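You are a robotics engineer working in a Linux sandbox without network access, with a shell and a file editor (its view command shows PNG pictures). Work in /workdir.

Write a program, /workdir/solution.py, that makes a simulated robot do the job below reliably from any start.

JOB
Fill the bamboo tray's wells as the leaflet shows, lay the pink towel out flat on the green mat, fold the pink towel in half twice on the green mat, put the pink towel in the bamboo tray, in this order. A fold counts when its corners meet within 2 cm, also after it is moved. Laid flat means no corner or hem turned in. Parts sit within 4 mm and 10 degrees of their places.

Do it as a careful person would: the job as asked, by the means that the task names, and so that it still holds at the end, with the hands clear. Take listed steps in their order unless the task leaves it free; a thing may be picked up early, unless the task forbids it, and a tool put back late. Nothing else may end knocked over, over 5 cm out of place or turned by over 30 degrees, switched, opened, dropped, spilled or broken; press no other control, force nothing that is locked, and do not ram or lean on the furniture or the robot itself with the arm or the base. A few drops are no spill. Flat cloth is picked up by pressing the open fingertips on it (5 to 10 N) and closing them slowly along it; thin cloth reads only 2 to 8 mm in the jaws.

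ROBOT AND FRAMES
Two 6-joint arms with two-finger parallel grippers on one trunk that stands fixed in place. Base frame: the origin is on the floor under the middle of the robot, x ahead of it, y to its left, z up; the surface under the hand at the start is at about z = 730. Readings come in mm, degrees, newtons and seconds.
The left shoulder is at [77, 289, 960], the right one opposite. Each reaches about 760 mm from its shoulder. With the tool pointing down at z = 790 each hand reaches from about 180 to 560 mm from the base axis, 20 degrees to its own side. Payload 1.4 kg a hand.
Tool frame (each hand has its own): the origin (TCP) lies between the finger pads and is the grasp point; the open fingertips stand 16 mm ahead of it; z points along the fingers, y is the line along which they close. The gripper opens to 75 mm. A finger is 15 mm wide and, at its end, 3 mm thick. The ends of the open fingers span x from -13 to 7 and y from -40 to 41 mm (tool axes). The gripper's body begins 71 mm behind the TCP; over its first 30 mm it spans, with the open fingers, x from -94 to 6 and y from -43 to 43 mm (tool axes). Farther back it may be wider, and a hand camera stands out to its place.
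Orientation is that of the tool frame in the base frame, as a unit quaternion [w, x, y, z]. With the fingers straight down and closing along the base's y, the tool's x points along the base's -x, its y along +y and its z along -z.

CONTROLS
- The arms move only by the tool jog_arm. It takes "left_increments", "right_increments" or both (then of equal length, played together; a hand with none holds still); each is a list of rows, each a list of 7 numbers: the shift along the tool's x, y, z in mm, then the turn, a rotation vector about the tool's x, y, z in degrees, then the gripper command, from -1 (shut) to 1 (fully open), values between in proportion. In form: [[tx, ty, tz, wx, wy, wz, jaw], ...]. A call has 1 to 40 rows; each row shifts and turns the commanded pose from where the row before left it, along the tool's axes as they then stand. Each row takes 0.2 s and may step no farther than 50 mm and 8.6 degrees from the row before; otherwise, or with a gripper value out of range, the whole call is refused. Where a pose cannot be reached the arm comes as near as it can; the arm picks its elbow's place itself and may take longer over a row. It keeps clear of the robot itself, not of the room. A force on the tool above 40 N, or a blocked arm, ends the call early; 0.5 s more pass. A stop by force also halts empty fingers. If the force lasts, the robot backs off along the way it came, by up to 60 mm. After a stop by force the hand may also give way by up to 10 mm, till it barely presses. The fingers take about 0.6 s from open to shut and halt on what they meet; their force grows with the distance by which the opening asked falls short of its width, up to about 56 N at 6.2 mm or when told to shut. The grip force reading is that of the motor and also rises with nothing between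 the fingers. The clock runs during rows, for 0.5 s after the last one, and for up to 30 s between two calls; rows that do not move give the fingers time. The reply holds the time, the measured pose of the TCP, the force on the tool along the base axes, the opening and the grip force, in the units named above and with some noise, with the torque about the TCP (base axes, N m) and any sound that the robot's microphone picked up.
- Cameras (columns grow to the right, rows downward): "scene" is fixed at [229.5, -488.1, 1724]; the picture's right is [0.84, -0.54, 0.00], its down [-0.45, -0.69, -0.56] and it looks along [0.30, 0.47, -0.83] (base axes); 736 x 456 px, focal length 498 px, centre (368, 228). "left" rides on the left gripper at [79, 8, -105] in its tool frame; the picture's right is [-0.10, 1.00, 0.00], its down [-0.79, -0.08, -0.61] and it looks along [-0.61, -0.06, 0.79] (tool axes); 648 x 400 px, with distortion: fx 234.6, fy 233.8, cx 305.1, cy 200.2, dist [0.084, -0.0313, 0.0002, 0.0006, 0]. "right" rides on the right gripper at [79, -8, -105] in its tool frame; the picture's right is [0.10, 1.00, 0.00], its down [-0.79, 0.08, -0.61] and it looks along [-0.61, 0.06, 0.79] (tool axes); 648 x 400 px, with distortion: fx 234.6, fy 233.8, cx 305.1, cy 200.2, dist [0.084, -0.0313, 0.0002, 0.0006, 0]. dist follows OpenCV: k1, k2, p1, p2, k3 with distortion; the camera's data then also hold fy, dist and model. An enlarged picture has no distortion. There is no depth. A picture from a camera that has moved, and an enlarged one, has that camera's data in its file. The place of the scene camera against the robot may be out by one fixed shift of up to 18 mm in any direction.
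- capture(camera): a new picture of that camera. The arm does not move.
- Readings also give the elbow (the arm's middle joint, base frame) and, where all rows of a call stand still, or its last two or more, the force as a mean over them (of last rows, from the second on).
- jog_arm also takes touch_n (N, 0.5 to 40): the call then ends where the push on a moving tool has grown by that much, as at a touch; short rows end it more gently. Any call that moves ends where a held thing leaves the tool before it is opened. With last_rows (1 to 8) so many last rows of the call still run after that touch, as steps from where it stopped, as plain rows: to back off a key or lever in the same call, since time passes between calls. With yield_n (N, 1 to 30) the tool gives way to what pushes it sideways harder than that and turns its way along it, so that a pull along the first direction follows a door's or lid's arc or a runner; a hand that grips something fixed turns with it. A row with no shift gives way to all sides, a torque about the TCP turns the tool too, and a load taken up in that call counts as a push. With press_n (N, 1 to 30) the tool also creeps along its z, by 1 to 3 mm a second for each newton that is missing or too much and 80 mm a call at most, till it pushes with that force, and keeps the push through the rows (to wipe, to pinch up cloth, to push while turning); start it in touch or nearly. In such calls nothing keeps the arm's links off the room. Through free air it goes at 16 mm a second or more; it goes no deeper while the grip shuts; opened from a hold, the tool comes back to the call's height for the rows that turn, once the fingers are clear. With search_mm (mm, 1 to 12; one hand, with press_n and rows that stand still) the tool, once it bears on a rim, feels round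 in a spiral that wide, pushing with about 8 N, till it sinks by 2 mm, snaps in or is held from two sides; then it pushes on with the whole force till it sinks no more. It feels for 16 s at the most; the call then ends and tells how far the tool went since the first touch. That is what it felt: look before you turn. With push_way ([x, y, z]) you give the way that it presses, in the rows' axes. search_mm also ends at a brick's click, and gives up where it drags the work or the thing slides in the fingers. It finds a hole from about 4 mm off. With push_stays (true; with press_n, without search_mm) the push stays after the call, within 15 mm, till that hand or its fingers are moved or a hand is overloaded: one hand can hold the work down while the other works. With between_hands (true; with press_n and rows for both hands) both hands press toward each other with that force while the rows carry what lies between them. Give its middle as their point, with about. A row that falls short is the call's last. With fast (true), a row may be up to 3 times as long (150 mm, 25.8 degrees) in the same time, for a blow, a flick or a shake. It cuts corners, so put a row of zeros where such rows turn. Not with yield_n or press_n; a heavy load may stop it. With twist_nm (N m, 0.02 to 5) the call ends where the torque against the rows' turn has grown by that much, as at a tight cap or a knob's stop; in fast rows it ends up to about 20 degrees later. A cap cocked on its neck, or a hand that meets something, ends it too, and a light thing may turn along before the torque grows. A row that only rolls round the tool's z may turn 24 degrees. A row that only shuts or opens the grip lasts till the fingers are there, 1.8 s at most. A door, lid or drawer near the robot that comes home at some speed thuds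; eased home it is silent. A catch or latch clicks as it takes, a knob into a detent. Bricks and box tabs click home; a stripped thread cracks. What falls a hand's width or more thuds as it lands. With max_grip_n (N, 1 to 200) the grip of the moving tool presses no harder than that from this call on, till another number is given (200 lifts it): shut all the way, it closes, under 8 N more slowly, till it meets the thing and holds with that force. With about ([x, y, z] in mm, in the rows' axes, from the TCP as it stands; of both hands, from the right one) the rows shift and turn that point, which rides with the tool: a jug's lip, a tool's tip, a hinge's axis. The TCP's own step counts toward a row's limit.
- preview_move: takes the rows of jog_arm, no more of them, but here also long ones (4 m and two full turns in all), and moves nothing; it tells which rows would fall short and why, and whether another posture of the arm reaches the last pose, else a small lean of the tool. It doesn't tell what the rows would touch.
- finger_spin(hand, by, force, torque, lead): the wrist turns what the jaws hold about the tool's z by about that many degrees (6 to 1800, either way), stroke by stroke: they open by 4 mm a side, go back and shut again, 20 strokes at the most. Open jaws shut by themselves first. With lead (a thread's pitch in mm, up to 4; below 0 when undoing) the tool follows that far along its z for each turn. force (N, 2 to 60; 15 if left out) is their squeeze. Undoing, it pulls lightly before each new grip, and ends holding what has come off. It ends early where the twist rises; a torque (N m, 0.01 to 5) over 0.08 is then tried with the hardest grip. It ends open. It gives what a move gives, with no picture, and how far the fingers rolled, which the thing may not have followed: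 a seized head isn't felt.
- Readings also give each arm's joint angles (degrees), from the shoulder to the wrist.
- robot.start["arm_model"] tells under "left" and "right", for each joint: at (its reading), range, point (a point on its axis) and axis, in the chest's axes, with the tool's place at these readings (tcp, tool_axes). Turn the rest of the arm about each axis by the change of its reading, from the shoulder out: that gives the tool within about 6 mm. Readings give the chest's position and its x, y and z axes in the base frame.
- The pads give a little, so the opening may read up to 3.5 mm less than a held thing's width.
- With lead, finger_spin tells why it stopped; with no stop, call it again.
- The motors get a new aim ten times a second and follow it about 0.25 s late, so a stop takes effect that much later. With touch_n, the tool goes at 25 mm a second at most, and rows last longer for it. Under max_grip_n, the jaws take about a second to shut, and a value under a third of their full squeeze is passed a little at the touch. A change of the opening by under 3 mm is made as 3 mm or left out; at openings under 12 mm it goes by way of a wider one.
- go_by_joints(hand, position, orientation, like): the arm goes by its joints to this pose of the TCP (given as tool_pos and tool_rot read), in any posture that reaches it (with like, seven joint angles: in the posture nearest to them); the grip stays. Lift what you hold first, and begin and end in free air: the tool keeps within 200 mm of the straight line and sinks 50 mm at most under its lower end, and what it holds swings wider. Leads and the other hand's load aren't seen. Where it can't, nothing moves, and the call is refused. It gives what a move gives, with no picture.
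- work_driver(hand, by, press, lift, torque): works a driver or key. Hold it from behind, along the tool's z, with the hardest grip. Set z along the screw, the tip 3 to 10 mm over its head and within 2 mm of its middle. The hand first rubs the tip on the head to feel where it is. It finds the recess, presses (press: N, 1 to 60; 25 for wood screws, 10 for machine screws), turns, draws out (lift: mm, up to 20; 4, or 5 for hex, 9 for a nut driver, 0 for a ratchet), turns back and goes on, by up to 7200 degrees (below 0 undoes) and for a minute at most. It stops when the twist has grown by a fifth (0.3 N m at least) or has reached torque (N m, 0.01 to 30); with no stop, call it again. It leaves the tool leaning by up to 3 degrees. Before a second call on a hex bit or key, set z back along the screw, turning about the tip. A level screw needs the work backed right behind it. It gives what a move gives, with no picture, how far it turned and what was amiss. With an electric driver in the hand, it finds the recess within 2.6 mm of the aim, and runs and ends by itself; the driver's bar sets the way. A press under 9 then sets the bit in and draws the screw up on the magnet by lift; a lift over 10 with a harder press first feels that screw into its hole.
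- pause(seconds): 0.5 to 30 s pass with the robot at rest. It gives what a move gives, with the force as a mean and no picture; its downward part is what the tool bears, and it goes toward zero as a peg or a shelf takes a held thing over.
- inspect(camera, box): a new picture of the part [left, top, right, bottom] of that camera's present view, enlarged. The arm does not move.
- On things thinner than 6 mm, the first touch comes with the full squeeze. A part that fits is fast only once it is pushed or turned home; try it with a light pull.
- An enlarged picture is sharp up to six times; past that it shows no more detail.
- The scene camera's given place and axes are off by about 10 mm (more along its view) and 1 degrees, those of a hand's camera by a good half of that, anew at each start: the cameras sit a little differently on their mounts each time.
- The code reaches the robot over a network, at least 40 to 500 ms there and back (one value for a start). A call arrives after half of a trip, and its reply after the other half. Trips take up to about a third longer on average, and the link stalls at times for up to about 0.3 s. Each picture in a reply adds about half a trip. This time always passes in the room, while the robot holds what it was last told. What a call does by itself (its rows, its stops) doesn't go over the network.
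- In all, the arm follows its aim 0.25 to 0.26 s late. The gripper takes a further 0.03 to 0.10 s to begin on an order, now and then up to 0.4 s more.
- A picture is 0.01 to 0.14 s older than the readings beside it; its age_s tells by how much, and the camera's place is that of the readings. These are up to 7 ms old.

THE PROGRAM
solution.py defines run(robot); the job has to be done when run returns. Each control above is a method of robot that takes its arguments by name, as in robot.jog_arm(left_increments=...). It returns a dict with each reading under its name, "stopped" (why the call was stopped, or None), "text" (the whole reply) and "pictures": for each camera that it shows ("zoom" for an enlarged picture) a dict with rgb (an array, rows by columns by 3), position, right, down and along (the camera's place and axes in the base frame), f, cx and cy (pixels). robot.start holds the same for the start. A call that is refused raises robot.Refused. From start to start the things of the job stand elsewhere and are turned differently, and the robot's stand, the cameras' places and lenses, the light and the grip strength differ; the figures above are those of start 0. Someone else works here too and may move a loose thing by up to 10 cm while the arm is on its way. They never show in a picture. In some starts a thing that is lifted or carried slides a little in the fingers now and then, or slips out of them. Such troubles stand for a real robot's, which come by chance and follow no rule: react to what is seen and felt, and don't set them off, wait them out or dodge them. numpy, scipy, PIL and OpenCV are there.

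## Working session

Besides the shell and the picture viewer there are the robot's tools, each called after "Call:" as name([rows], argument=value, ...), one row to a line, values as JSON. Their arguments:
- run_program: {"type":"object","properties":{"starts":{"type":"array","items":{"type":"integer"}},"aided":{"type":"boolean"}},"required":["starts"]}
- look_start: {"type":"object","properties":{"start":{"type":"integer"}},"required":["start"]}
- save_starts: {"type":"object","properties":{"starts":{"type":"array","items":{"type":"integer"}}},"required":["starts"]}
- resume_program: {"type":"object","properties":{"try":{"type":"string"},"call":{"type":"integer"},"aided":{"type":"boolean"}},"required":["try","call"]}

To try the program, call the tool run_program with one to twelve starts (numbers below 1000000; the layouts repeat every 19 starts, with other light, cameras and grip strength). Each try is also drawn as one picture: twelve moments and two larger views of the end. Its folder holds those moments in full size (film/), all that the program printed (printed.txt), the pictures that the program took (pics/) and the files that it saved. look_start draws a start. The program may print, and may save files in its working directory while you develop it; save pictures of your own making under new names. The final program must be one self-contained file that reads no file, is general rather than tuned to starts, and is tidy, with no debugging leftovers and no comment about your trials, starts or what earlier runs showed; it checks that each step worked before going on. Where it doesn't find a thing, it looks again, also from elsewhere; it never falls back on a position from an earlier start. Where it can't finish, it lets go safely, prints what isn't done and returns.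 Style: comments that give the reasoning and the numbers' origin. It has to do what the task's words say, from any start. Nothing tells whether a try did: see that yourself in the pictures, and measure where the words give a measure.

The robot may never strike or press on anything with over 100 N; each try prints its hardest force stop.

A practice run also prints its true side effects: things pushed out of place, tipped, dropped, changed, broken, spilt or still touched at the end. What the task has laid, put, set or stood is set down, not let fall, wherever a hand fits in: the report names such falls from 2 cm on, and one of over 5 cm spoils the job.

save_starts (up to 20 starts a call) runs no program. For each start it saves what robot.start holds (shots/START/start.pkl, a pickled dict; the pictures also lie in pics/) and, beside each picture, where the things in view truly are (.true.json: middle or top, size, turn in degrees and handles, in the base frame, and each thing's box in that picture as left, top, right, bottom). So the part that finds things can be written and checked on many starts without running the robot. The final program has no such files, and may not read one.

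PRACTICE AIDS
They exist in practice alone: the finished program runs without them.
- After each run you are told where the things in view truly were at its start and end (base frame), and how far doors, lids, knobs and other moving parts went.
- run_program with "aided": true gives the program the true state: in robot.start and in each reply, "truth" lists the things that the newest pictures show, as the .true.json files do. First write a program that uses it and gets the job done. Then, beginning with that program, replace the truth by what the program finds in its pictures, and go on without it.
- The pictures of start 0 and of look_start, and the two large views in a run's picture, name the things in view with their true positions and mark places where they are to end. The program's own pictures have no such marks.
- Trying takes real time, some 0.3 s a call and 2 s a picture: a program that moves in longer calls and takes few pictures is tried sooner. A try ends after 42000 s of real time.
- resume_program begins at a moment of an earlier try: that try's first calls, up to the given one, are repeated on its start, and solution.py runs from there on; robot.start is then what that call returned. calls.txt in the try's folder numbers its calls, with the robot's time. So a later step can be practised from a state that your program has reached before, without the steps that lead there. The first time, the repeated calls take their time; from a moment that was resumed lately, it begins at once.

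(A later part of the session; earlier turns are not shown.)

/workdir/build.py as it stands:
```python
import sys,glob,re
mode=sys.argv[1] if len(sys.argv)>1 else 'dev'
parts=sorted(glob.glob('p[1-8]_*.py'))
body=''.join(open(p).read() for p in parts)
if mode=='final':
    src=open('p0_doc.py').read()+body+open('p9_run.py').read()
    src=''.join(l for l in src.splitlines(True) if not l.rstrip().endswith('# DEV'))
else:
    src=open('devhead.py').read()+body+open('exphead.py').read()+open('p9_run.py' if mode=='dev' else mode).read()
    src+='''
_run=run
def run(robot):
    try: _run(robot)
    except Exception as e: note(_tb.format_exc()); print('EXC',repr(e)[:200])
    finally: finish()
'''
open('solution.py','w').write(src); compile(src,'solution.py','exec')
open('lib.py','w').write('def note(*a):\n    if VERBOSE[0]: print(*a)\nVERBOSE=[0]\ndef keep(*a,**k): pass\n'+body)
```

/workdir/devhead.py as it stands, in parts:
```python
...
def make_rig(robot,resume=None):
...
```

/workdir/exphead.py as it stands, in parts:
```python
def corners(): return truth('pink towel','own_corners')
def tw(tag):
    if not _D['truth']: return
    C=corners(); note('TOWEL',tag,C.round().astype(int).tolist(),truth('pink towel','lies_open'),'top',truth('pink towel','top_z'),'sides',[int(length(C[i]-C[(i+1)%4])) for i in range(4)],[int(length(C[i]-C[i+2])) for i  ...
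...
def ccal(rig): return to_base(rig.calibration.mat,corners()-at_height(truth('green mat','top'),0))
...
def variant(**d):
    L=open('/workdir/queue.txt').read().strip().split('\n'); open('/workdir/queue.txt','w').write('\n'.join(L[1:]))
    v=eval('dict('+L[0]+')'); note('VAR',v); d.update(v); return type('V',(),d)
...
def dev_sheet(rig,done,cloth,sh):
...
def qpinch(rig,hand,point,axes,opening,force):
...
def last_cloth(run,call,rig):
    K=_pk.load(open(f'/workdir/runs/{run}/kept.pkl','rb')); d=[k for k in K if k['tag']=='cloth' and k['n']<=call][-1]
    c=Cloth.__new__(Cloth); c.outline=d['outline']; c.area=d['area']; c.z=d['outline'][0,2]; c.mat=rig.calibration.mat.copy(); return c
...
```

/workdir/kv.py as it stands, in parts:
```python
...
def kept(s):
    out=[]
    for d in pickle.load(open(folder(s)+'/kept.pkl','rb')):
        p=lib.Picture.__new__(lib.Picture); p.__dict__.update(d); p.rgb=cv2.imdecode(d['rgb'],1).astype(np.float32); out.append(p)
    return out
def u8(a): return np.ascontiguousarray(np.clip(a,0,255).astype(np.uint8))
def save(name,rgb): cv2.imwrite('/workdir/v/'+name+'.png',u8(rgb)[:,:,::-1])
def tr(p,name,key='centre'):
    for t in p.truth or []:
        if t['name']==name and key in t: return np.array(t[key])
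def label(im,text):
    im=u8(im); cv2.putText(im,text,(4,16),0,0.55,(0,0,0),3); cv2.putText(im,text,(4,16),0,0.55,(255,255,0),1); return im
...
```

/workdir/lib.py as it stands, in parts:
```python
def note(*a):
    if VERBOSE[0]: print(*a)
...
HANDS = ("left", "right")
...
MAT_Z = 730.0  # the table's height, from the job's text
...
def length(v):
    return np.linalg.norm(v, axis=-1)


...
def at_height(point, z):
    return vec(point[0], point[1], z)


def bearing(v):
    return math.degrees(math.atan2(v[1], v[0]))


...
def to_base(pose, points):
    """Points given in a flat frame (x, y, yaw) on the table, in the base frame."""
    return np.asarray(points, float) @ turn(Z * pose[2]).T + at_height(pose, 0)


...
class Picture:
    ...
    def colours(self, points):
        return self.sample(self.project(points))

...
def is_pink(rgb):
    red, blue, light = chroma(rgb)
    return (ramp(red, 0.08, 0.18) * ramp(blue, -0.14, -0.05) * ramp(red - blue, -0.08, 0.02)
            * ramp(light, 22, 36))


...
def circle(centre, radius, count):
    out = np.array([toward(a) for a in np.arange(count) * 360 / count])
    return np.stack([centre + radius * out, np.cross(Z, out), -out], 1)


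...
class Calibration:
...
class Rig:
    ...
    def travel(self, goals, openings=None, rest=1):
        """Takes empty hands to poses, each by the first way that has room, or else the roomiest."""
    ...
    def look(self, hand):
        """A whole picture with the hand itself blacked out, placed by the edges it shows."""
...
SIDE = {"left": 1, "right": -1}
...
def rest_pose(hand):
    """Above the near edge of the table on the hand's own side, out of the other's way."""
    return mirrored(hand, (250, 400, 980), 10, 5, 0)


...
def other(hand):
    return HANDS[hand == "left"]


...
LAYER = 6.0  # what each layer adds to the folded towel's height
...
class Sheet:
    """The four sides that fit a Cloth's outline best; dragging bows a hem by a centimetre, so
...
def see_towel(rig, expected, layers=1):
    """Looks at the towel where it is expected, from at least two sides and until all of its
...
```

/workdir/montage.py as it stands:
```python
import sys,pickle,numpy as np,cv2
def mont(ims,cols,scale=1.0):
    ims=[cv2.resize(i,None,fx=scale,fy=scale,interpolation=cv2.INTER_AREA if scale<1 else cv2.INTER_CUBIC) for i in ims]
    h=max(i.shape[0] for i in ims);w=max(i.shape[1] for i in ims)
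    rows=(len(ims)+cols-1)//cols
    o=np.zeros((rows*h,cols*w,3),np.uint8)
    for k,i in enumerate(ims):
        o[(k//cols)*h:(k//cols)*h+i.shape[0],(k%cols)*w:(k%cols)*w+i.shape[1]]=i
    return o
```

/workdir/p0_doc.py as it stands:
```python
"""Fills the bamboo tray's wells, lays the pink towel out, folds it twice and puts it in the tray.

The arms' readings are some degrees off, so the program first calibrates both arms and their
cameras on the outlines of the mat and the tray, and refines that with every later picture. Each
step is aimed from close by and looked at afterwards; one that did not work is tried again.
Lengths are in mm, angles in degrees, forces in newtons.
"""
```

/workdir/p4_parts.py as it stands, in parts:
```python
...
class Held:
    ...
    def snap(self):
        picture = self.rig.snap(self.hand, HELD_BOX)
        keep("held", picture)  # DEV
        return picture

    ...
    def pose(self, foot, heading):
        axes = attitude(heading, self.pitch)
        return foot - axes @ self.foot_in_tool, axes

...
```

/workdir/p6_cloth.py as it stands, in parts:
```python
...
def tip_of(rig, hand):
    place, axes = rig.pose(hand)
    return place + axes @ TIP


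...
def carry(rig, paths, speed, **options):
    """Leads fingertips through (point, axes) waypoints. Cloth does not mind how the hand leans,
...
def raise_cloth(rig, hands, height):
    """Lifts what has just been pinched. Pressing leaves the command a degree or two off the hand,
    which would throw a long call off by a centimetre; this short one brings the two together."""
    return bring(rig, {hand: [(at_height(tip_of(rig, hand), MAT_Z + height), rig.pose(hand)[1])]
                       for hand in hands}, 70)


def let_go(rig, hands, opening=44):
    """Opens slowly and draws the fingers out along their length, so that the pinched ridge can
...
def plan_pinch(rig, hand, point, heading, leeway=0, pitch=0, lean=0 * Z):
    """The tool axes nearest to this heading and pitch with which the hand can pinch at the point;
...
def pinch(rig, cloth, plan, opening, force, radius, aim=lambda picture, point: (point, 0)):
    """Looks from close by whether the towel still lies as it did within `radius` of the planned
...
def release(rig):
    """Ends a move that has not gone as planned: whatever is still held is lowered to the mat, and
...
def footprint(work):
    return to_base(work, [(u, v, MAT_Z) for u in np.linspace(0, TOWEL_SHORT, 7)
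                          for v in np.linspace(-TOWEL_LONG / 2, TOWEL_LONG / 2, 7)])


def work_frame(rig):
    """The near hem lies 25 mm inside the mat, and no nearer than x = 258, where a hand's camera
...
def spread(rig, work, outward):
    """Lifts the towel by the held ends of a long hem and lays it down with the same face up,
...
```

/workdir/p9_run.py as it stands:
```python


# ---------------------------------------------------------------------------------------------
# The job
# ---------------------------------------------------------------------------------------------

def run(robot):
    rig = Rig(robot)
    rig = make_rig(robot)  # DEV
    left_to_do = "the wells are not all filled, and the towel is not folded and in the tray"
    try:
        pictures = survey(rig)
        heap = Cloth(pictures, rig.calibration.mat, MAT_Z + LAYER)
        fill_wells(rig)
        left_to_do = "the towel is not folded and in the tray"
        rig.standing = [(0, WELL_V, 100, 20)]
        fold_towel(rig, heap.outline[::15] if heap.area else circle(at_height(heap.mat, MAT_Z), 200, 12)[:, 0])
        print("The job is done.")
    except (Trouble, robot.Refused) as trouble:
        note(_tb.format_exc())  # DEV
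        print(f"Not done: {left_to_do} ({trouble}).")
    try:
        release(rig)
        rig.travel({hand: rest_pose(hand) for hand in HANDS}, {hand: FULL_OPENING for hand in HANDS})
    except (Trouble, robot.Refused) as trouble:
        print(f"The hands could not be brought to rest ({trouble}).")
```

```bash
cd /workdir
cat > exp_open.py <<'E'
def run(robot):
    V=variant(run='095_start30',call=314,opening=30,force=8,inside=18,along=32)
    rig=make_rig(robot,(V.run,V.call)); cloth=last_cloth(V.run,V.call,rig); strip=Sheet(cloth,Y); work=work_frame(rig)
    rig.look('left'); tw('before')
    plans=[plan_pinch(rig,hand,c-SIDE[hand]*V.along*strip.along+V.inside*strip.across,bearing(strip.across),30,15) for hand,c in zip(HANDS,strip.corners[::-1,0])]
    rig.travel({"right": rest_pose("right")})
    if all([pinch(rig,cloth,plan,V.opening,V.force,70) for plan in plans]):
        raise_cloth(rig,HANDS,30); note('LIFT',rig.width)
        spread(rig,work,False)
    release(rig)
    cloth=see_towel(rig,footprint(work)); dev_sheet(rig,0,cloth,Sheet(cloth,Y))
E
python build.py exp_open.py && echo "opening=30" > queue.txt
```

```text
(no output)
```

Call:
resume_program(try="095_start30", call=314, aided=true)

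```text
start 30: the program ran to its end; ended at 587 s after 29 calls; force stops 0; side effects: none; picture: runs/096_start30/film.png
truly, at the start (base frame, mm): base coat bottle middle [435.0, -255.0, 772.0], turned -90.0 degrees; colour coat bottle middle [370.0, -205.0, 772.0], turned -90.0 degrees; gloss coat bottle middle [305.0, -155.0, 772.0], turned -90.0 degrees; nail oil bottle middle [440.0, -155.0, 772.0], turned -90.0 degrees; sanding block middle [300.0, -253.0, 772.0], turned -90.0 degrees; pink towel middle [481.0, 290.0, 751.0], its own corners [[549.0, 379.0, 733.0], [456.0, 305.0, 733.0], [372.0, 226.0, 734.0], [632.0, 308.0, 739.0]], 30% lying open; green mat top [510.0, 115.0, 730.0], turned 90.0 degrees; bamboo tray top [373.0, -205.0, 735.0], turned -90.0 degrees; swatch stick middle [474.0, -418.0, 748.0], turned 89.0 degrees; swatch stick middle [508.0, -418.0, 748.0], turned 90.0 degrees; swatch stick middle [541.0, -418.0, 748.0], turned 91.0 degrees; bamboo tray middle [400.0, -205.0, 743.0], turned -90.0 degrees; stick rest middle [560.0, -420.0, 737.0], turned -90.0 degrees; swatch stick middle [579.0, -418.0, 748.0], turned 89.0 degrees; fan stand middle [525.0, -635.0, 762.0], turned -90.0 degrees; swatch stick middle [613.0, -418.0, 748.0], turned 90.0 degrees
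truly, at the end (base frame, mm): base coat bottle middle [537.0, -127.0, 775.0], turned -90.0 degrees; colour coat bottle middle [537.0, -167.0, 775.0], turned -90.0 degrees; gloss coat bottle middle [537.0, -207.0, 775.0], turned -90.0 degrees; nail oil bottle middle [536.0, -247.0, 775.0], turned -90.0 degrees; sanding block middle [535.0, -286.0, 775.0], turned -90.0 degrees; pink towel middle [353.0, 142.0, 737.0], its own corners [[299.0, 347.0, 737.0], [284.0, -55.0, 739.0], [290.0, -59.0, 733.0], [312.0, 345.0, 733.0]], 50% lying open; green mat top [510.0, 115.0, 730.0], turned 90.0 degrees; bamboo tray top [374.0, -205.0, 735.0], turned -90.0 degrees; swatch stick middle [474.0, -418.0, 748.0], turned 89.0 degrees; swatch stick middle [508.0, -418.0, 748.0], turned 90.0 degrees; bamboo tray middle [400.0, -205.0, 743.0], turned -90.0 degrees; swatch stick middle [541.0, -418.0, 748.0], turned 91.0 degrees; stick rest middle [560.0, -420.0, 737.0], turned -90.0 degrees; swatch stick middle [579.0, -418.0, 748.0], turned 89.0 degrees; fan stand middle [525.0, -635.0, 762.0], turned -90.0 degrees; swatch stick middle [613.0, -418.0, 748.0], turned 90.0 degrees
```

```bash
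cd /workdir; ./last 1 'PINCH|LIFT|SPAN|TOWEL|SHEET' 190; python kv.py 096_start30 shut,above 2 600
```

```text
== 096_start30
#315 0s TOWEL before [[300, 347, 737], [293, -64, 736], [300, -72, 733], [311, 344, 733]] 0.5 top 749.0 sides [411, 11, 416, 12] [419, 408]
#324 548s PINCH left pressed [-0.9 -0.7  8.1] w 29.7  c3[-7. 28.  2.] c0[-18.  32.   4.]
#326 550s PINCH left shut [ 1.6 -1.9  7.7] w 2.6  c3[-11.  22.   3.] c0[-23.  10.  11.]
#334 564s PINCH right pressed [-0.5 -1.6  8.6] w 30.4  c1[-22. -23.   8.] c2[-16. -31.   1.]
#336 572s PINCH right shut [-0.1  0.7  8.3] w 1.0  c1[-23. -18.  12.] c2[-16. -29.   3.]
#343 586s SHEET 0 area 60 L [404. 413.] W [138. 145.] gaps [2. 2. 1. 4.] wav 11.2 mid [367. 150.] dir 89
#343 586s TOWEL seen [[299, 347, 737], [284, -55, 739], [290, -59, 733], [312, 345, 733]] 0.5 top 749.0 sides [402, 9, 404, 13] [406, 401]
```

View /workdir/v/a.png

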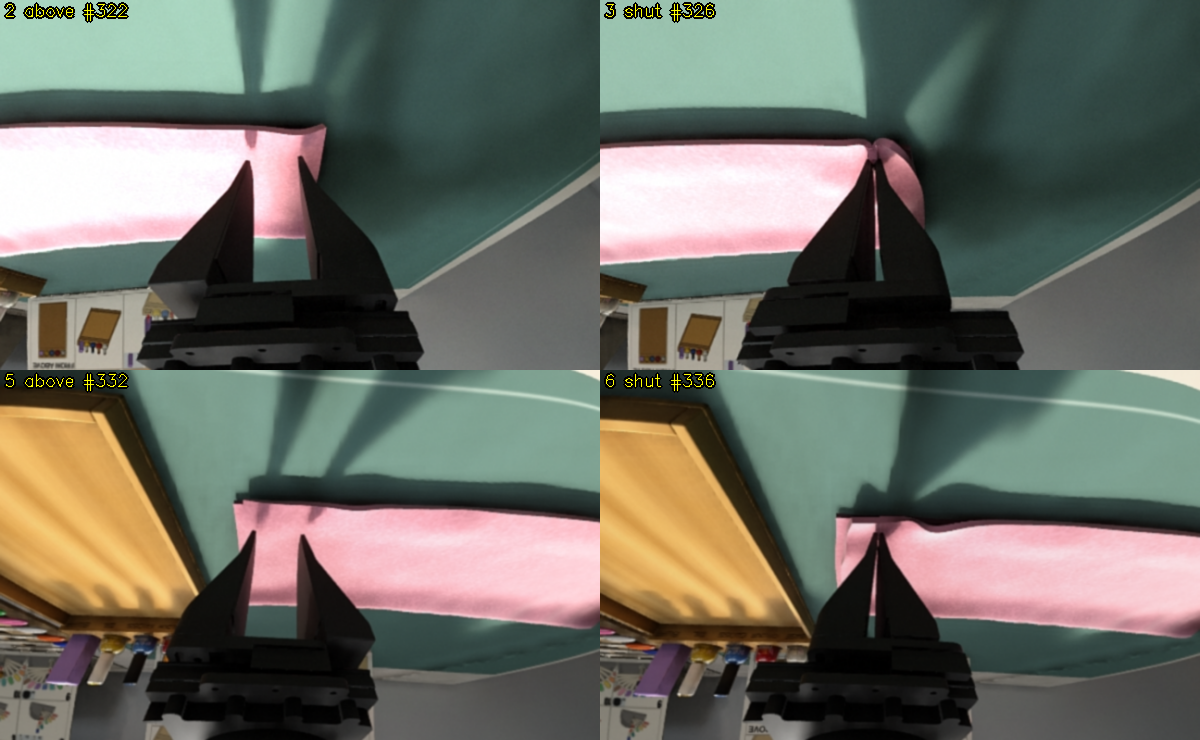

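```bash
cd /workdir && cat > exp_open.py <<'E'
def run(robot):
    V=variant(run='095_start30',call=314,seq=((34,8),),inside=18,along=32,pitch=15)
    rig=make_rig(robot,(V.run,V.call)); cloth=last_cloth(V.run,V.call,rig); strip=Sheet(cloth,Y); work=work_frame(rig)
    rig.look('left'); tw('before')
    for hand,(top,bot) in zip(HANDS,((0,3),(1,2))):
        rig.travel({other(hand): rest_pose(other(hand))})
        for opening,force in V.seq:
            C=ccal(rig); c=at_height(C[top],MAT_Z)
            plan=plan_pinch(rig,hand,c-SIDE[hand]*V.along*strip.along+V.inside*strip.across,bearing(strip.across),30,V.pitch)
            qpinch(rig,hand,plan.point,plan.axes,opening,force); w=rig.width[hand]; z=tip_of(rig,hand)[2]-730
            raise_cloth(rig,[hand],40); rig.snap(hand); C2=ccal(rig)
            note('TRIAL',hand,opening,force,'z',z,'w',w,rig.width[hand],'top z',C2[top][2]-730,'bot z',C2[bot][2]-730,'bot-top before',(C[bot]-C[top]).round())
            carry(rig,{hand:[(at_height(tip_of(rig,hand),MAT_Z+14),rig.pose(hand)[1])]},70); let_go(rig,[hand],40); rig.snap(hand)
E
python build.py exp_open.py && cat > queue.txt <<'E'
seq=((34,8),(38,8),(34,8),(38,8))
seq=((38,3),(44,3),(34,3),(44,3))
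seq=((34,8),(38,8),(34,8),(38,8)),inside=8
seq=((34,8),(38,8),(34,8),(38,8)),along=22,inside=14
E
```

```text
(no output)
```

Call:
resume_program(try="095_start30", call=314, aided=true)

```text
start 30: the program ran to its end; ended at 763 s after 113 calls; force stops 0; side effects: none; picture: runs/097_start30/film.png
truly, at the start (base frame, mm): base coat bottle middle [435.0, -255.0, 772.0], turned -90.0 degrees; colour coat bottle middle [370.0, -205.0, 772.0], turned -90.0 degrees; gloss coat bottle middle [305.0, -155.0, 772.0], turned -90.0 degrees; nail oil bottle middle [440.0, -155.0, 772.0], turned -90.0 degrees; sanding block middle [300.0, -253.0, 772.0], turned -90.0 degrees; pink towel middle [481.0, 290.0, 751.0], its own corners [[549.0, 379.0, 733.0], [456.0, 305.0, 733.0], [372.0, 226.0, 734.0], [632.0, 308.0, 739.0]], 30% lying open; green mat top [510.0, 115.0, 730.0], turned 90.0 degrees; bamboo tray top [373.0, -205.0, 735.0], turned -90.0 degrees; swatch stick middle [474.0, -418.0, 748.0], turned 89.0 degrees; swatch stick middle [508.0, -418.0, 748.0], turned 90.0 degrees; swatch stick middle [541.0, -418.0, 748.0], turned 91.0 degrees; bamboo tray middle [400.0, -205.0, 743.0], turned -90.0 degrees; stick rest middle [560.0, -420.0, 737.0], turned -90.0 degrees; swatch stick middle [579.0, -418.0, 748.0], turned 89.0 degrees; fan stand middle [525.0, -635.0, 762.0], turned -90.0 degrees; swatch stick middle [613.0, -418.0, 748.0], turned 90.0 degrees
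truly, at the end (base frame, mm): base coat bottle middle [537.0, -127.0, 775.0], turned -90.0 degrees; colour coat bottle middle [537.0, -167.0, 775.0], turned -90.0 degrees; gloss coat bottle middle [537.0, -207.0, 775.0], turned -90.0 degrees; nail oil bottle middle [536.0, -247.0, 775.0], turned -90.0 degrees; sanding block middle [535.0, -286.0, 775.0], turned -90.0 degrees; pink towel middle [340.0, 142.0, 738.0], its own corners [[270.0, 332.0, 733.0], [272.0, -29.0, 739.0], [260.0, -50.0, 733.0], [298.0, 352.0, 735.0]], 50% lying open; green mat top [510.0, 115.0, 730.0], turned 90.0 degrees; bamboo tray top [374.0, -205.0, 735.0], turned -90.0 degrees; bamboo tray middle [400.0, -205.0, 743.0], turned -90.0 degrees
```

Call:
resume_program(try="095_start30", call=314, aided=true)

```text
start 30: the program ran to its end; ended at 780 s after 120 calls; force stops 0; side effects: none; picture: runs/098_start30/film.png
truly, at the start (base frame, mm): base coat bottle middle [435.0, -255.0, 772.0], turned -90.0 degrees; colour coat bottle middle [370.0, -205.0, 772.0], turned -90.0 degrees; gloss coat bottle middle [305.0, -155.0, 772.0], turned -90.0 degrees; nail oil bottle middle [440.0, -155.0, 772.0], turned -90.0 degrees; sanding block middle [300.0, -253.0, 772.0], turned -90.0 degrees; pink towel middle [481.0, 290.0, 751.0], its own corners [[549.0, 379.0, 733.0], [456.0, 305.0, 733.0], [372.0, 226.0, 734.0], [632.0, 308.0, 739.0]], 30% lying open; green mat top [510.0, 115.0, 730.0], turned 90.0 degrees; bamboo tray top [373.0, -205.0, 735.0], turned -90.0 degrees; swatch stick middle [474.0, -418.0, 748.0], turned 89.0 degrees; swatch stick middle [508.0, -418.0, 748.0], turned 90.0 degrees; swatch stick middle [541.0, -418.0, 748.0], turned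 91.0 degrees; bamboo tray middle [400.0, -205.0, 743.0], turned -90.0 degrees; stick rest middle [560.0, -420.0, 737.0], turned -90.0 degrees; swatch stick middle [579.0, -418.0, 748.0], turned 89.0 degrees; fan stand middle [525.0, -635.0, 762.0], turned -90.0 degrees; swatch stick middle [613.0, -418.0, 748.0], turned 90.0 degrees
truly, at the end (base frame, mm): base coat bottle middle [537.0, -127.0, 775.0], turned -90.0 degrees; colour coat bottle middle [537.0, -167.0, 775.0], turned -90.0 degrees; gloss coat bottle middle [537.0, -207.0, 775.0], turned -90.0 degrees; nail oil bottle middle [536.0, -247.0, 775.0], turned -90.0 degrees; sanding block middle [535.0, -286.0, 775.0], turned -90.0 degrees; pink towel middle [337.0, 144.0, 737.0], its own corners [[273.0, 346.0, 738.0], [254.0, -43.0, 738.0], [259.0, -50.0, 733.0], [283.0, 349.0, 735.0]], 50% lying open; green mat top [510.0, 115.0, 730.0], turned 90.0 degrees; bamboo tray top [374.0, -205.0, 735.0], turned -90.0 degrees; bamboo tray middle [400.0, -205.0, 743.0], turned -90.0 degrees
```

Call:
resume_program(try="095_start30", call=314, aided=true)

```text
start 30: the program ran to its end; ended at 736 s after 115 calls; force stops 0; side effects: none; picture: runs/099_start30/film.png
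truly, at the start (base frame, mm): base coat bottle middle [435.0, -255.0, 772.0], turned -90.0 degrees; colour coat bottle middle [370.0, -205.0, 772.0], turned -90.0 degrees; gloss coat bottle middle [305.0, -155.0, 772.0], turned -90.0 degrees; nail oil bottle middle [440.0, -155.0, 772.0], turned -90.0 degrees; sanding block middle [300.0, -253.0, 772.0], turned -90.0 degrees; pink towel middle [481.0, 290.0, 751.0], its own corners [[549.0, 379.0, 733.0], [456.0, 305.0, 733.0], [372.0, 226.0, 734.0], [632.0, 308.0, 739.0]], 30% lying open; green mat top [510.0, 115.0, 730.0], turned 90.0 degrees; bamboo tray top [373.0, -205.0, 735.0], turned -90.0 degrees; swatch stick middle [474.0, -418.0, 748.0], turned 89.0 degrees; swatch stick middle [508.0, -418.0, 748.0], turned 90.0 degrees; swatch stick middle [541.0, -418.0, 748.0], turned 91.0 degrees; bamboo tray middle [400.0, -205.0, 743.0], turned -90.0 degrees; stick rest middle [560.0, -420.0, 737.0], turned -90.0 degrees; swatch stick middle [579.0, -418.0, 748.0], turned 89.0 degrees; fan stand middle [525.0, -635.0, 762.0], turned -90.0 degrees; swatch stick middle [613.0, -418.0, 748.0], turned 90.0 degrees
truly, at the end (base frame, mm): base coat bottle middle [537.0, -127.0, 775.0], turned -90.0 degrees; colour coat bottle middle [537.0, -167.0, 775.0], turned -90.0 degrees; gloss coat bottle middle [537.0, -207.0, 775.0], turned -90.0 degrees; nail oil bottle middle [536.0, -247.0, 775.0], turned -90.0 degrees; sanding block middle [535.0, -286.0, 775.0], turned -90.0 degrees; pink towel middle [343.0, 147.0, 737.0], its own corners [[275.0, 347.0, 734.0], [260.0, -30.0, 737.0], [269.0, -50.0, 733.0], [301.0, 355.0, 733.0]], 50% lying open; green mat top [510.0, 115.0, 730.0], turned 90.0 degrees; bamboo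 tray top [374.0, -205.0, 735.0], turned -90.0 degrees; bamboo tray middle [400.0, -205.0, 743.0], turned -90.0 degrees
```

Call:
resume_program(try="095_start30", call=314, aided=true)

```text
start 30: the program ran to its end; ended at 754 s after 119 calls; force stops 0; side effects: none; picture: runs/100_start30/film.png
truly, at the start (base frame, mm): base coat bottle middle [435.0, -255.0, 772.0], turned -90.0 degrees; colour coat bottle middle [370.0, -205.0, 772.0], turned -90.0 degrees; gloss coat bottle middle [305.0, -155.0, 772.0], turned -90.0 degrees; nail oil bottle middle [440.0, -155.0, 772.0], turned -90.0 degrees; sanding block middle [300.0, -253.0, 772.0], turned -90.0 degrees; pink towel middle [481.0, 290.0, 751.0], its own corners [[549.0, 379.0, 733.0], [456.0, 305.0, 733.0], [372.0, 226.0, 734.0], [632.0, 308.0, 739.0]], 30% lying open; green mat top [510.0, 115.0, 730.0], turned 90.0 degrees; bamboo tray top [373.0, -205.0, 735.0], turned -90.0 degrees; swatch stick middle [474.0, -418.0, 748.0], turned 89.0 degrees; swatch stick middle [508.0, -418.0, 748.0], turned 90.0 degrees; swatch stick middle [541.0, -418.0, 748.0], turned 91.0 degrees; bamboo tray middle [400.0, -205.0, 743.0], turned -90.0 degrees; stick rest middle [560.0, -420.0, 737.0], turned -90.0 degrees; swatch stick middle [579.0, -418.0, 748.0], turned 89.0 degrees; fan stand middle [525.0, -635.0, 762.0], turned -90.0 degrees; swatch stick middle [613.0, -418.0, 748.0], turned 90.0 degrees
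truly, at the end (base frame, mm): base coat bottle middle [537.0, -127.0, 775.0], turned -90.0 degrees; colour coat bottle middle [537.0, -167.0, 775.0], turned -90.0 degrees; gloss coat bottle middle [537.0, -207.0, 775.0], turned -90.0 degrees; nail oil bottle middle [536.0, -247.0, 775.0], turned -90.0 degrees; sanding block middle [535.0, -286.0, 775.0], turned -90.0 degrees; pink towel middle [342.0, 144.0, 737.0], its own corners [[282.0, 318.0, 734.0], [257.0, -38.0, 739.0], [264.0, -53.0, 733.0], [305.0, 355.0, 733.0]], 50% lying open; green mat top [510.0, 115.0, 730.0], turned 90.0 degrees; bamboo tray top [374.0, -205.0, 735.0], turned -90.0 degrees; bamboo tray middle [400.0, -205.0, 743.0], turned -90.0 degrees
```

```bash
cd /workdir; ./last 4 'VAR |TRIAL|Error' 190
```

```text
== 097_start30
#0 0s VAR skew 5
#0 0s VAR {'seq': ((34, 8), (38, 8), (34, 8), (38, 8))}
#324 552s TRIAL left 34 8 z 8.5 w 8.2 8.2 top z 24.0 bot z 22.0 bot-top before [11. -3. -4.]
#338 575s TRIAL left 38 8 z 8.1 w 4.6 4.3 top z 19.0 bot z 11.0 bot-top before [ 7. -3. -5.]
#352 605s TRIAL left 34 8 z 7.6 w 3.6 3.6 top z 30.0 bot z 4.0 bot-top before [11.  2. -4.]
#366 635s TRIAL left 38 8 z 5.4 w 4.0 4.0 top z 28.0 bot z 4.0 bot-top before [24. 14. -5.]
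#380 666s TRIAL right 34 8 z 7.6 w 4.0 4.0 top z 11.0 bot z 3.0 bot-top before [  7. -11.  -3.]
#394 694s TRIAL right 38 8 z 8.3 w 5.9 5.9 top z 13.0 bot z 3.0 bot-top before [ -6. -24.  -5.]
#407 721s TRIAL right 34 8 z 9.8 w 5.0 5.0 top z 22.0 bot z 5.0 bot-top before [-20. -11.  -8.]
#422 750s TRIAL right 38 8 z 8.2 w 2.6 2.6 top z 19.0 bot z 3.0 bot-top before [-22.  -8.  -7.]
== 098_start30
#0 0s VAR skew 0
#0 0s VAR {'seq': ((38, 3), (44, 3), (34, 3), (44, 3))}
#326 555s TRIAL left 38 3 z 10.2 w 5.6 5.6 top z 27.0 bot z 20.0 bot-top before [11. -3. -4.]
#341 586s TRIAL left 44 3 z 10.0 w 7.6 7.6 top z 27.0 bot z 20.0 bot-top before [ 5. -3. -6.]
#356 617s TRIAL left 34 3 z 9.1 w 4.0 4.0 top z 26.0 bot z 5.0 bot-top before [ 5. -5. -5.]
#371 649s TRIAL left 44 3 z 8.2 w 4.0 4.0 top z 23.0 bot z 5.0 bot-top before [10.  4. -3.]
#386 683s TRIAL right 38 3 z 8.8 w 6.9 6.9 top z 20.0 bot z 3.0 bot-top before [  7. -12.  -3.]
#400 712s TRIAL right 44 3 z 7.7 w 7.6 7.3 top z 21.0 bot z 3.0 bot-top before [  7. -11.  -4.]
#415 737s TRIAL right 34 3 z 7.4 w 3.6 3.6 top z 20.0 bot z 4.0 bot-top before [ 5. -7. -5.]
#429 767s TRIAL right 44 3 z 8.2 w 10.2 9.9 top z 20.0 bot z 3.0 bot-top before [  3. -25.  -2.]
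== 099_start30
#0 0s VAR skew 5
#0 0s VAR {'seq': ((34, 8), (38, 8), (34, 8), (38, 8)), 'inside': 8}
#324 552s TRIAL left 34 8 z 6.8 w 3.0 3.0 top z 21.0 bot z 3.0 bot-top before [11. -3. -4.]
#338 576s TRIAL left 38 8 z 6.2 w 3.6 3.3 top z 13.0 bot z 4.0 bot-top before [20.  7.  0.]
#353 602s TRIAL left 34 8 z 4.1 w 3.6 3.6 top z 13.0 bot z 3.0 bot-top before [23. 17.  0.]
#368 631s TRIAL left 38 8 z 4.6 w 3.3 3.3 top z 21.0 bot z 3.0 bot-top before [28. 14. -2.]
#384 664s TRIAL right 34 8 z 5.8 w 3.3 3.3 top z 17.0 bot z 3.0 bot-top before [ 5. -8. -3.]
#398 686s TRIAL right 38 8 z 5.9 w 5.0 5.0 top z 17.0 bot z 3.0 bot-top before [  4. -20.  -1.]
#411 708s TRIAL right 34 8 z 7.1 w 7.9 7.9 top z 11.0 bot z 3.0 bot-top before [  3. -35.  -2.]
#424 728s TRIAL right 38 8 z 5.8 w 4.0 4.0 top z 18.0 bot z 3.0 bot-top before [ 6. -9. -3.]
== 100_start30
#0 0s VAR skew 5
#0 0s VAR {'seq': ((34, 8), (38, 8), (34, 8), (38, 8)), 'along': 22, 'inside': 14}
#327 555s TRIAL left 34 8 z 7.1 w 2.6 2.6 top z 32.0 bot z 3.0 bot-top before [11. -3. -4.]
#342 581s TRIAL left 38 8 z 6.9 w 4.0 4.0 top z 32.0 bot z 3.0 bot-top before [16. -1. -2.]
#356 609s TRIAL left 34 8 z 6.5 w 3.6 3.6 top z 19.0 bot z 3.0 bot-top before [23. 23. -3.]
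#371 639s TRIAL left 38 8 z 6.9 w 4.3 4.0 top z 32.0 bot z 3.0 bot-top before [16. 17. -8.]
#386 672s TRIAL right 34 8 z 6.6 w 4.0 3.6 top z 19.0 bot z 3.0 bot-top before [ 5. -9. -3.]
#399 698s TRIAL right 38 8 z 6.3 w 4.0 4.0 top z 20.0 bot z 3.0 bot-top before [ 10. -14.  -2.]
#413 722s TRIAL right 34 8 z 7.0 w 6.3 5.9 top z 22.0 bot z 3.0 bot-top before [  3. -22.  -1.]
#428 746s TRIAL right 38 8 z 5.9 w 4.0 4.0 top z 18.0 bot z 3.0 bot-top before [ 8. -4. -3.]
```

```bash
cd /workdir && ./last 5 'real time' 80; ls -la --time-style=full-iso runs/09[6-9]_start30/log.txt runs/100_start30/log.txt | cut -c30-; nproc; cat t51.py; ls runs | awk -F_ '{print $1}' | uniq | tail -20 | tr '\n' ' '; du -sh runs; df -h /workdir | tail -1
```

```text
== 096_start30
#343 586s real time 1062.3
== 097_start30
#427 763s real time 711.5
== 098_start30
#434 780s real time 692.9
== 099_start30
#429 736s real time 460.9
== 100_start30
#433 754s real time 506.3
2 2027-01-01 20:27:20.125903459 +0000 runs/096_start30/log.txt
4 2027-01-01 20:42:20.725946514 +0000 runs/097_start30/log.txt
9 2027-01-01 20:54:29.297981344 +0000 runs/098_start30/log.txt
2 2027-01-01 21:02:39.798004793 +0000 runs/099_start30/log.txt
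2 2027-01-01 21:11:33.266030296 +0000 runs/100_start30/log.txt
2
import kv,cv2,numpy as np,sys,glob
from lib import *
from montage import mont
ims=[]
for f in sorted(glob.glob('runs/095_*')):
    for p in kv.kept(f[5:]):
        if p.tag==sys.argv[1]:
            mat=p.state[Calibration.MAT]; C=to_base(mat,kv.tr(p,'pink towel','own_corners')-at_height(kv.tr(p,'green mat','top'),0))
            c=C.mean(0); al=p.along; ac=np.cross(al,Z); g=np.arange(-45,30,0.3)
            pts=at_height(c,C[:,2].max()+3)+g[::-1,None,None]*al+(-g[::-1])[None,:,None]*ac
            v=kv.u8((p.colours(pts)/255)**.7*255)
            for k in range(4):
                q=p.on_level(p.project(C[k]+3*Z),C[:,2].max()+3)-c
                cv2.circle(v,(int((q@ac+30)/0.3),int((30-q@al)/0.3)),2,[(0,0,255),(0,255,0),(255,255,0),(0,255,255)][list(np.argsort(C[:,2])).index(k)],-1)
            ims.append(kv.label(v,f[14:]+p.hand[0]))
kv.save('a',mont(ims,6))
081 082 083 084 085 086 087 088 089 090 091 092 093 094 095 096 097 098 099 100 3.8G	runs
/dev/vda        252G  5.4G   76G   7% /
```

```bash
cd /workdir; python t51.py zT
```

```text
(no output)
```

View /workdir/v/a.png

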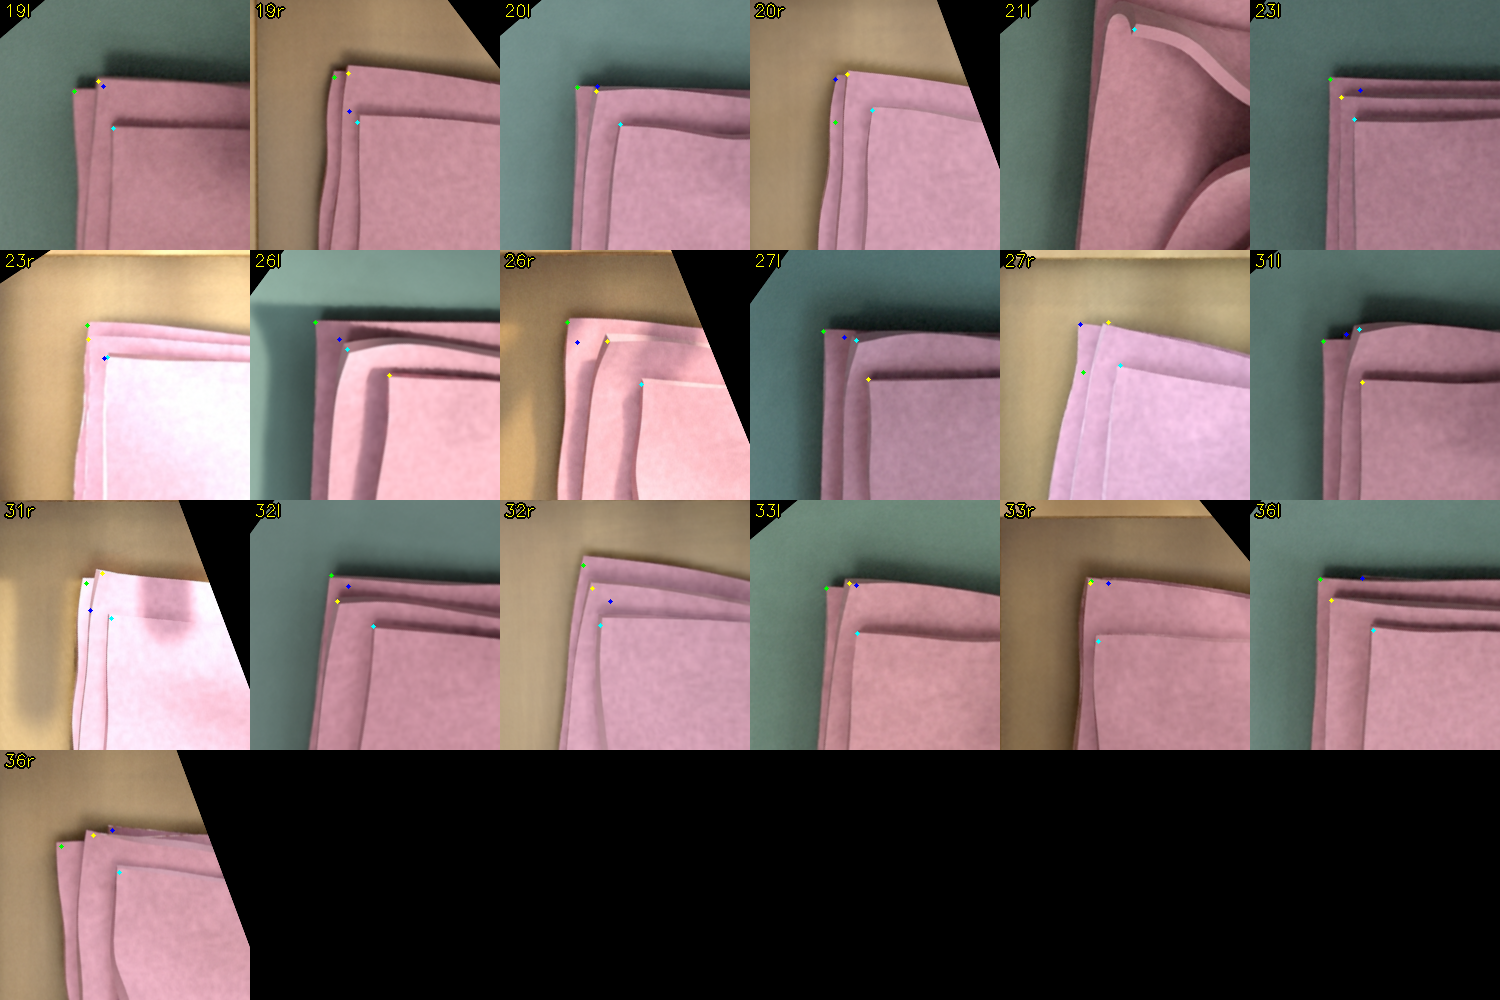

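```bash
cd /workdir && cat > t52.py <<'E'
import kv,cv2,numpy as np,sys,glob
from lib import *
from montage import mont
def corners_apart(picture, corner, along):
    cell = 0.25
    out, aside = np.mgrid[-50:22:cell, -50:22:cell]
    points = corner + out[..., None] * along + aside[..., None] * np.cross(Z, along)
    view = picture.colours(points)
    light = np.log(view[..., 1] + 10)
    sharp = np.hypot(*(ndimage.gaussian_filter(light, np.roll((1.5, 6), k), np.roll((1, 0), k))
                       - ndimage.gaussian_filter(light, np.roll((4, 6), k), np.roll((1, 0), k)) for k in (0, 1)))
    low = picture.colours(points - 2 * LAYER * Z)
    def cloth(v):
        v=cv2.GaussianBlur(v,(0,0),1.5)
        return ndimage.binary_opening((is_pink(v) > 0.3) | ((v[...,0]>240)&(v[...,2]>=v[...,1])),iterations=3)
    pink=cloth(view)
    thr=K*np.median(sharp[pink])
    labels,_=ndimage.label(ndimage.binary_erosion(pink & (sharp < thr),iterations=2,border_value=1))
    face=labels==1+np.bincount(labels[:80,:80].ravel(),minlength=2)[1:].argmax()
    top=np.unravel_index(np.argmax(np.where(face,out+aside,-999)),face.shape)
    ahead=cloth(low)&(out>=out[top])&(aside>=aside[top])
    d=np.hypot(out-out[top],aside-aside[top])
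    return (d*ahead).max(),view,face,top,sharp/thr
K=float(sys.argv[2]); ims=[]
for f in sorted(sum((glob.glob(f'runs/{r}_*') for r in sys.argv[1].split(',')),[])):
    for p in kv.kept(f[5:]):
        if p.tag=='zT':
            mat=p.state[Calibration.MAT]; C=to_base(mat,kv.tr(p,'pink towel','own_corners')-at_height(kv.tr(p,'green mat','top'),0))
            al=p.along; c=at_height(C.mean(0),MAT_Z+24+5*(p.hand=='right'))+4*al+4*np.cross(Z,al)
            mx=max(length((a-b)[:2]) for a in C for b in C)
            g,view,face,top,sh=corners_apart(p,c,al)
            v=kv.u8((view/255)**.7*255); v[sh>1]=v[sh>1]//2; v[face&~ndimage.binary_erosion(face)]=(0,255,0); cv2.circle(v,(int(top[1]),int(top[0])),3,(255,0,0),-1)
            ims.append(kv.label(cv2.resize(v[::-1,::-1],(240,240),interpolation=cv2.INTER_AREA),f'{f[14:]}{p.hand[0]} {g:.1f} / {mx:.1f}'))
kv.save('a',mont(ims,7))
E
python build.py dev; python t52.py 095 3.5
```

```text
(no output)
```

View /workdir/v/a.png

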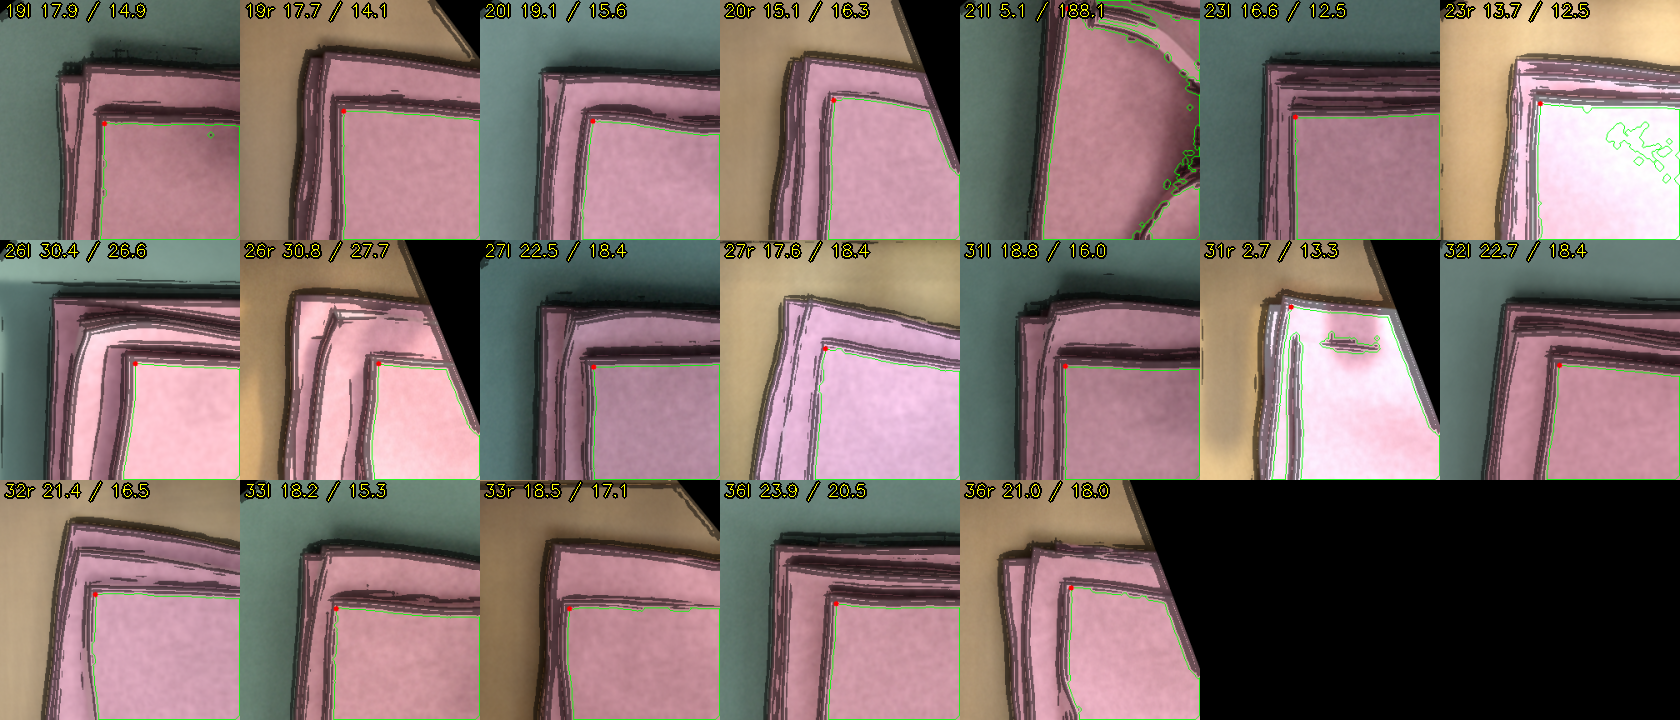

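```bash
cd /workdir; for f in runs/08[12]_* runs/09[345]_*; do echo -n "$(basename $f | sed 's/start//') "; grep -E 'SPAN hang|SHEET|TOW ' $f/log.txt | sed -E 's/.*SPAN hang [0-9.]+ \(([0-9.]+),.*\(([0-9.]+),.*/S(\1,\2)/; s/.*SHEET ([0-9]) area ([0-9]+).*/\2/; s/.*TOW.*/T/' | head -12 | tr '\n' ' '; echo; done | cut -c1-110
```

```text
081_12 
082_1 31 T 59 S(3.6,4.8) 109 S(3.8,2.6) 115 S(3.6,3.4) 115 S(3.6,3.6) 113 61 
082_14 32 T 62 S(5.0,3.5) 114 S(4.0,5.0) 115 58 30 27 
082_17 33 T 69 72 S(3.4,3.7) 114 S(4.4,3.1) 114 59 30 27 
082_3 32 T 62 S(4.7,2.0) 114 59 29 29 
082_7 30 T 66 S(3.5,2.7) 114 60 30 27 
082_8 35 T 64 S(3.4,4.1) 115 S(4.8,2.4) 112 58 30 29 30 
093_0 
093_2 36 T 65 S(5.0,3.1) 116 60 31 33 30 
093_4 34 T 65 S(3.5,3.5) 115 59 31 32 33 
093_5 33 T 60 S(3.4,3.2) 114 59 30 32 32 
093_6 33 T 60 S(3.4,3.4) 113 60 31 30 30 
093_9 31 T 56 S(3.7,4.0) 115 60 31 30 31 
094_0 34 T 65 S(3.6,3.6) 112 S(3.9,3.9) 113 60 30 31 31 31 
094_10 36 T 55 60 S(3.6,3.1) 114 S(3.6,3.4) 105 S(3.8,3.8) 115 60 31 
094_11 35 T 70 S(3.5,3.5) 113 S(3.5,3.5) 115 59 29 31 30 31 
094_14 32 T 63 S(5.0,3.0) 115 57 31 30 30 30 
094_7 30 T 65 S(3.5,2.0) 114 60 31 32 T 33 T 31 
094_8 35 T 62 S(5.1,4.1) 115 62 33 31 34 
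095_19 36 T 59 S(3.6,4.3) 110 S(3.6,4.3) 114 58 30 30 29 
095_20 31 T 63 65 S(3.2,2.8) 114 58 30 29 31 
095_21 35 T 63 S(6.0,5.2) 114 58 33 T 33 T 33 T 
095_22 
095_23 34 T 60 S(3.3,1.5) 116 59 29 29 31 
095_26 30 T 63 S(3.5,2.4) 115 60 32 30 30 
095_27 34 T 62 S(4.8,5.0) 114 59 30 29 32 
095_30 34 T 68 S(3.3,3.0) 113 S(3.6,3.3) 114 57 S(5.0,6.9) 58 S(5.9,5.0) 58 
095_31 32 T 59 S(3.6,2.5) 114 58 29 29 29 
095_32 31 T 59 T 73 S(3.5,3.4) 115 113 61 31 30 30 
095_33 32 T 62 S(3.6,2.4) 115 59 30 29 28 
095_36 33 T 73 S(4.8,3.6) 114 S(3.6,3.6) 114 60 30 29 30 
```

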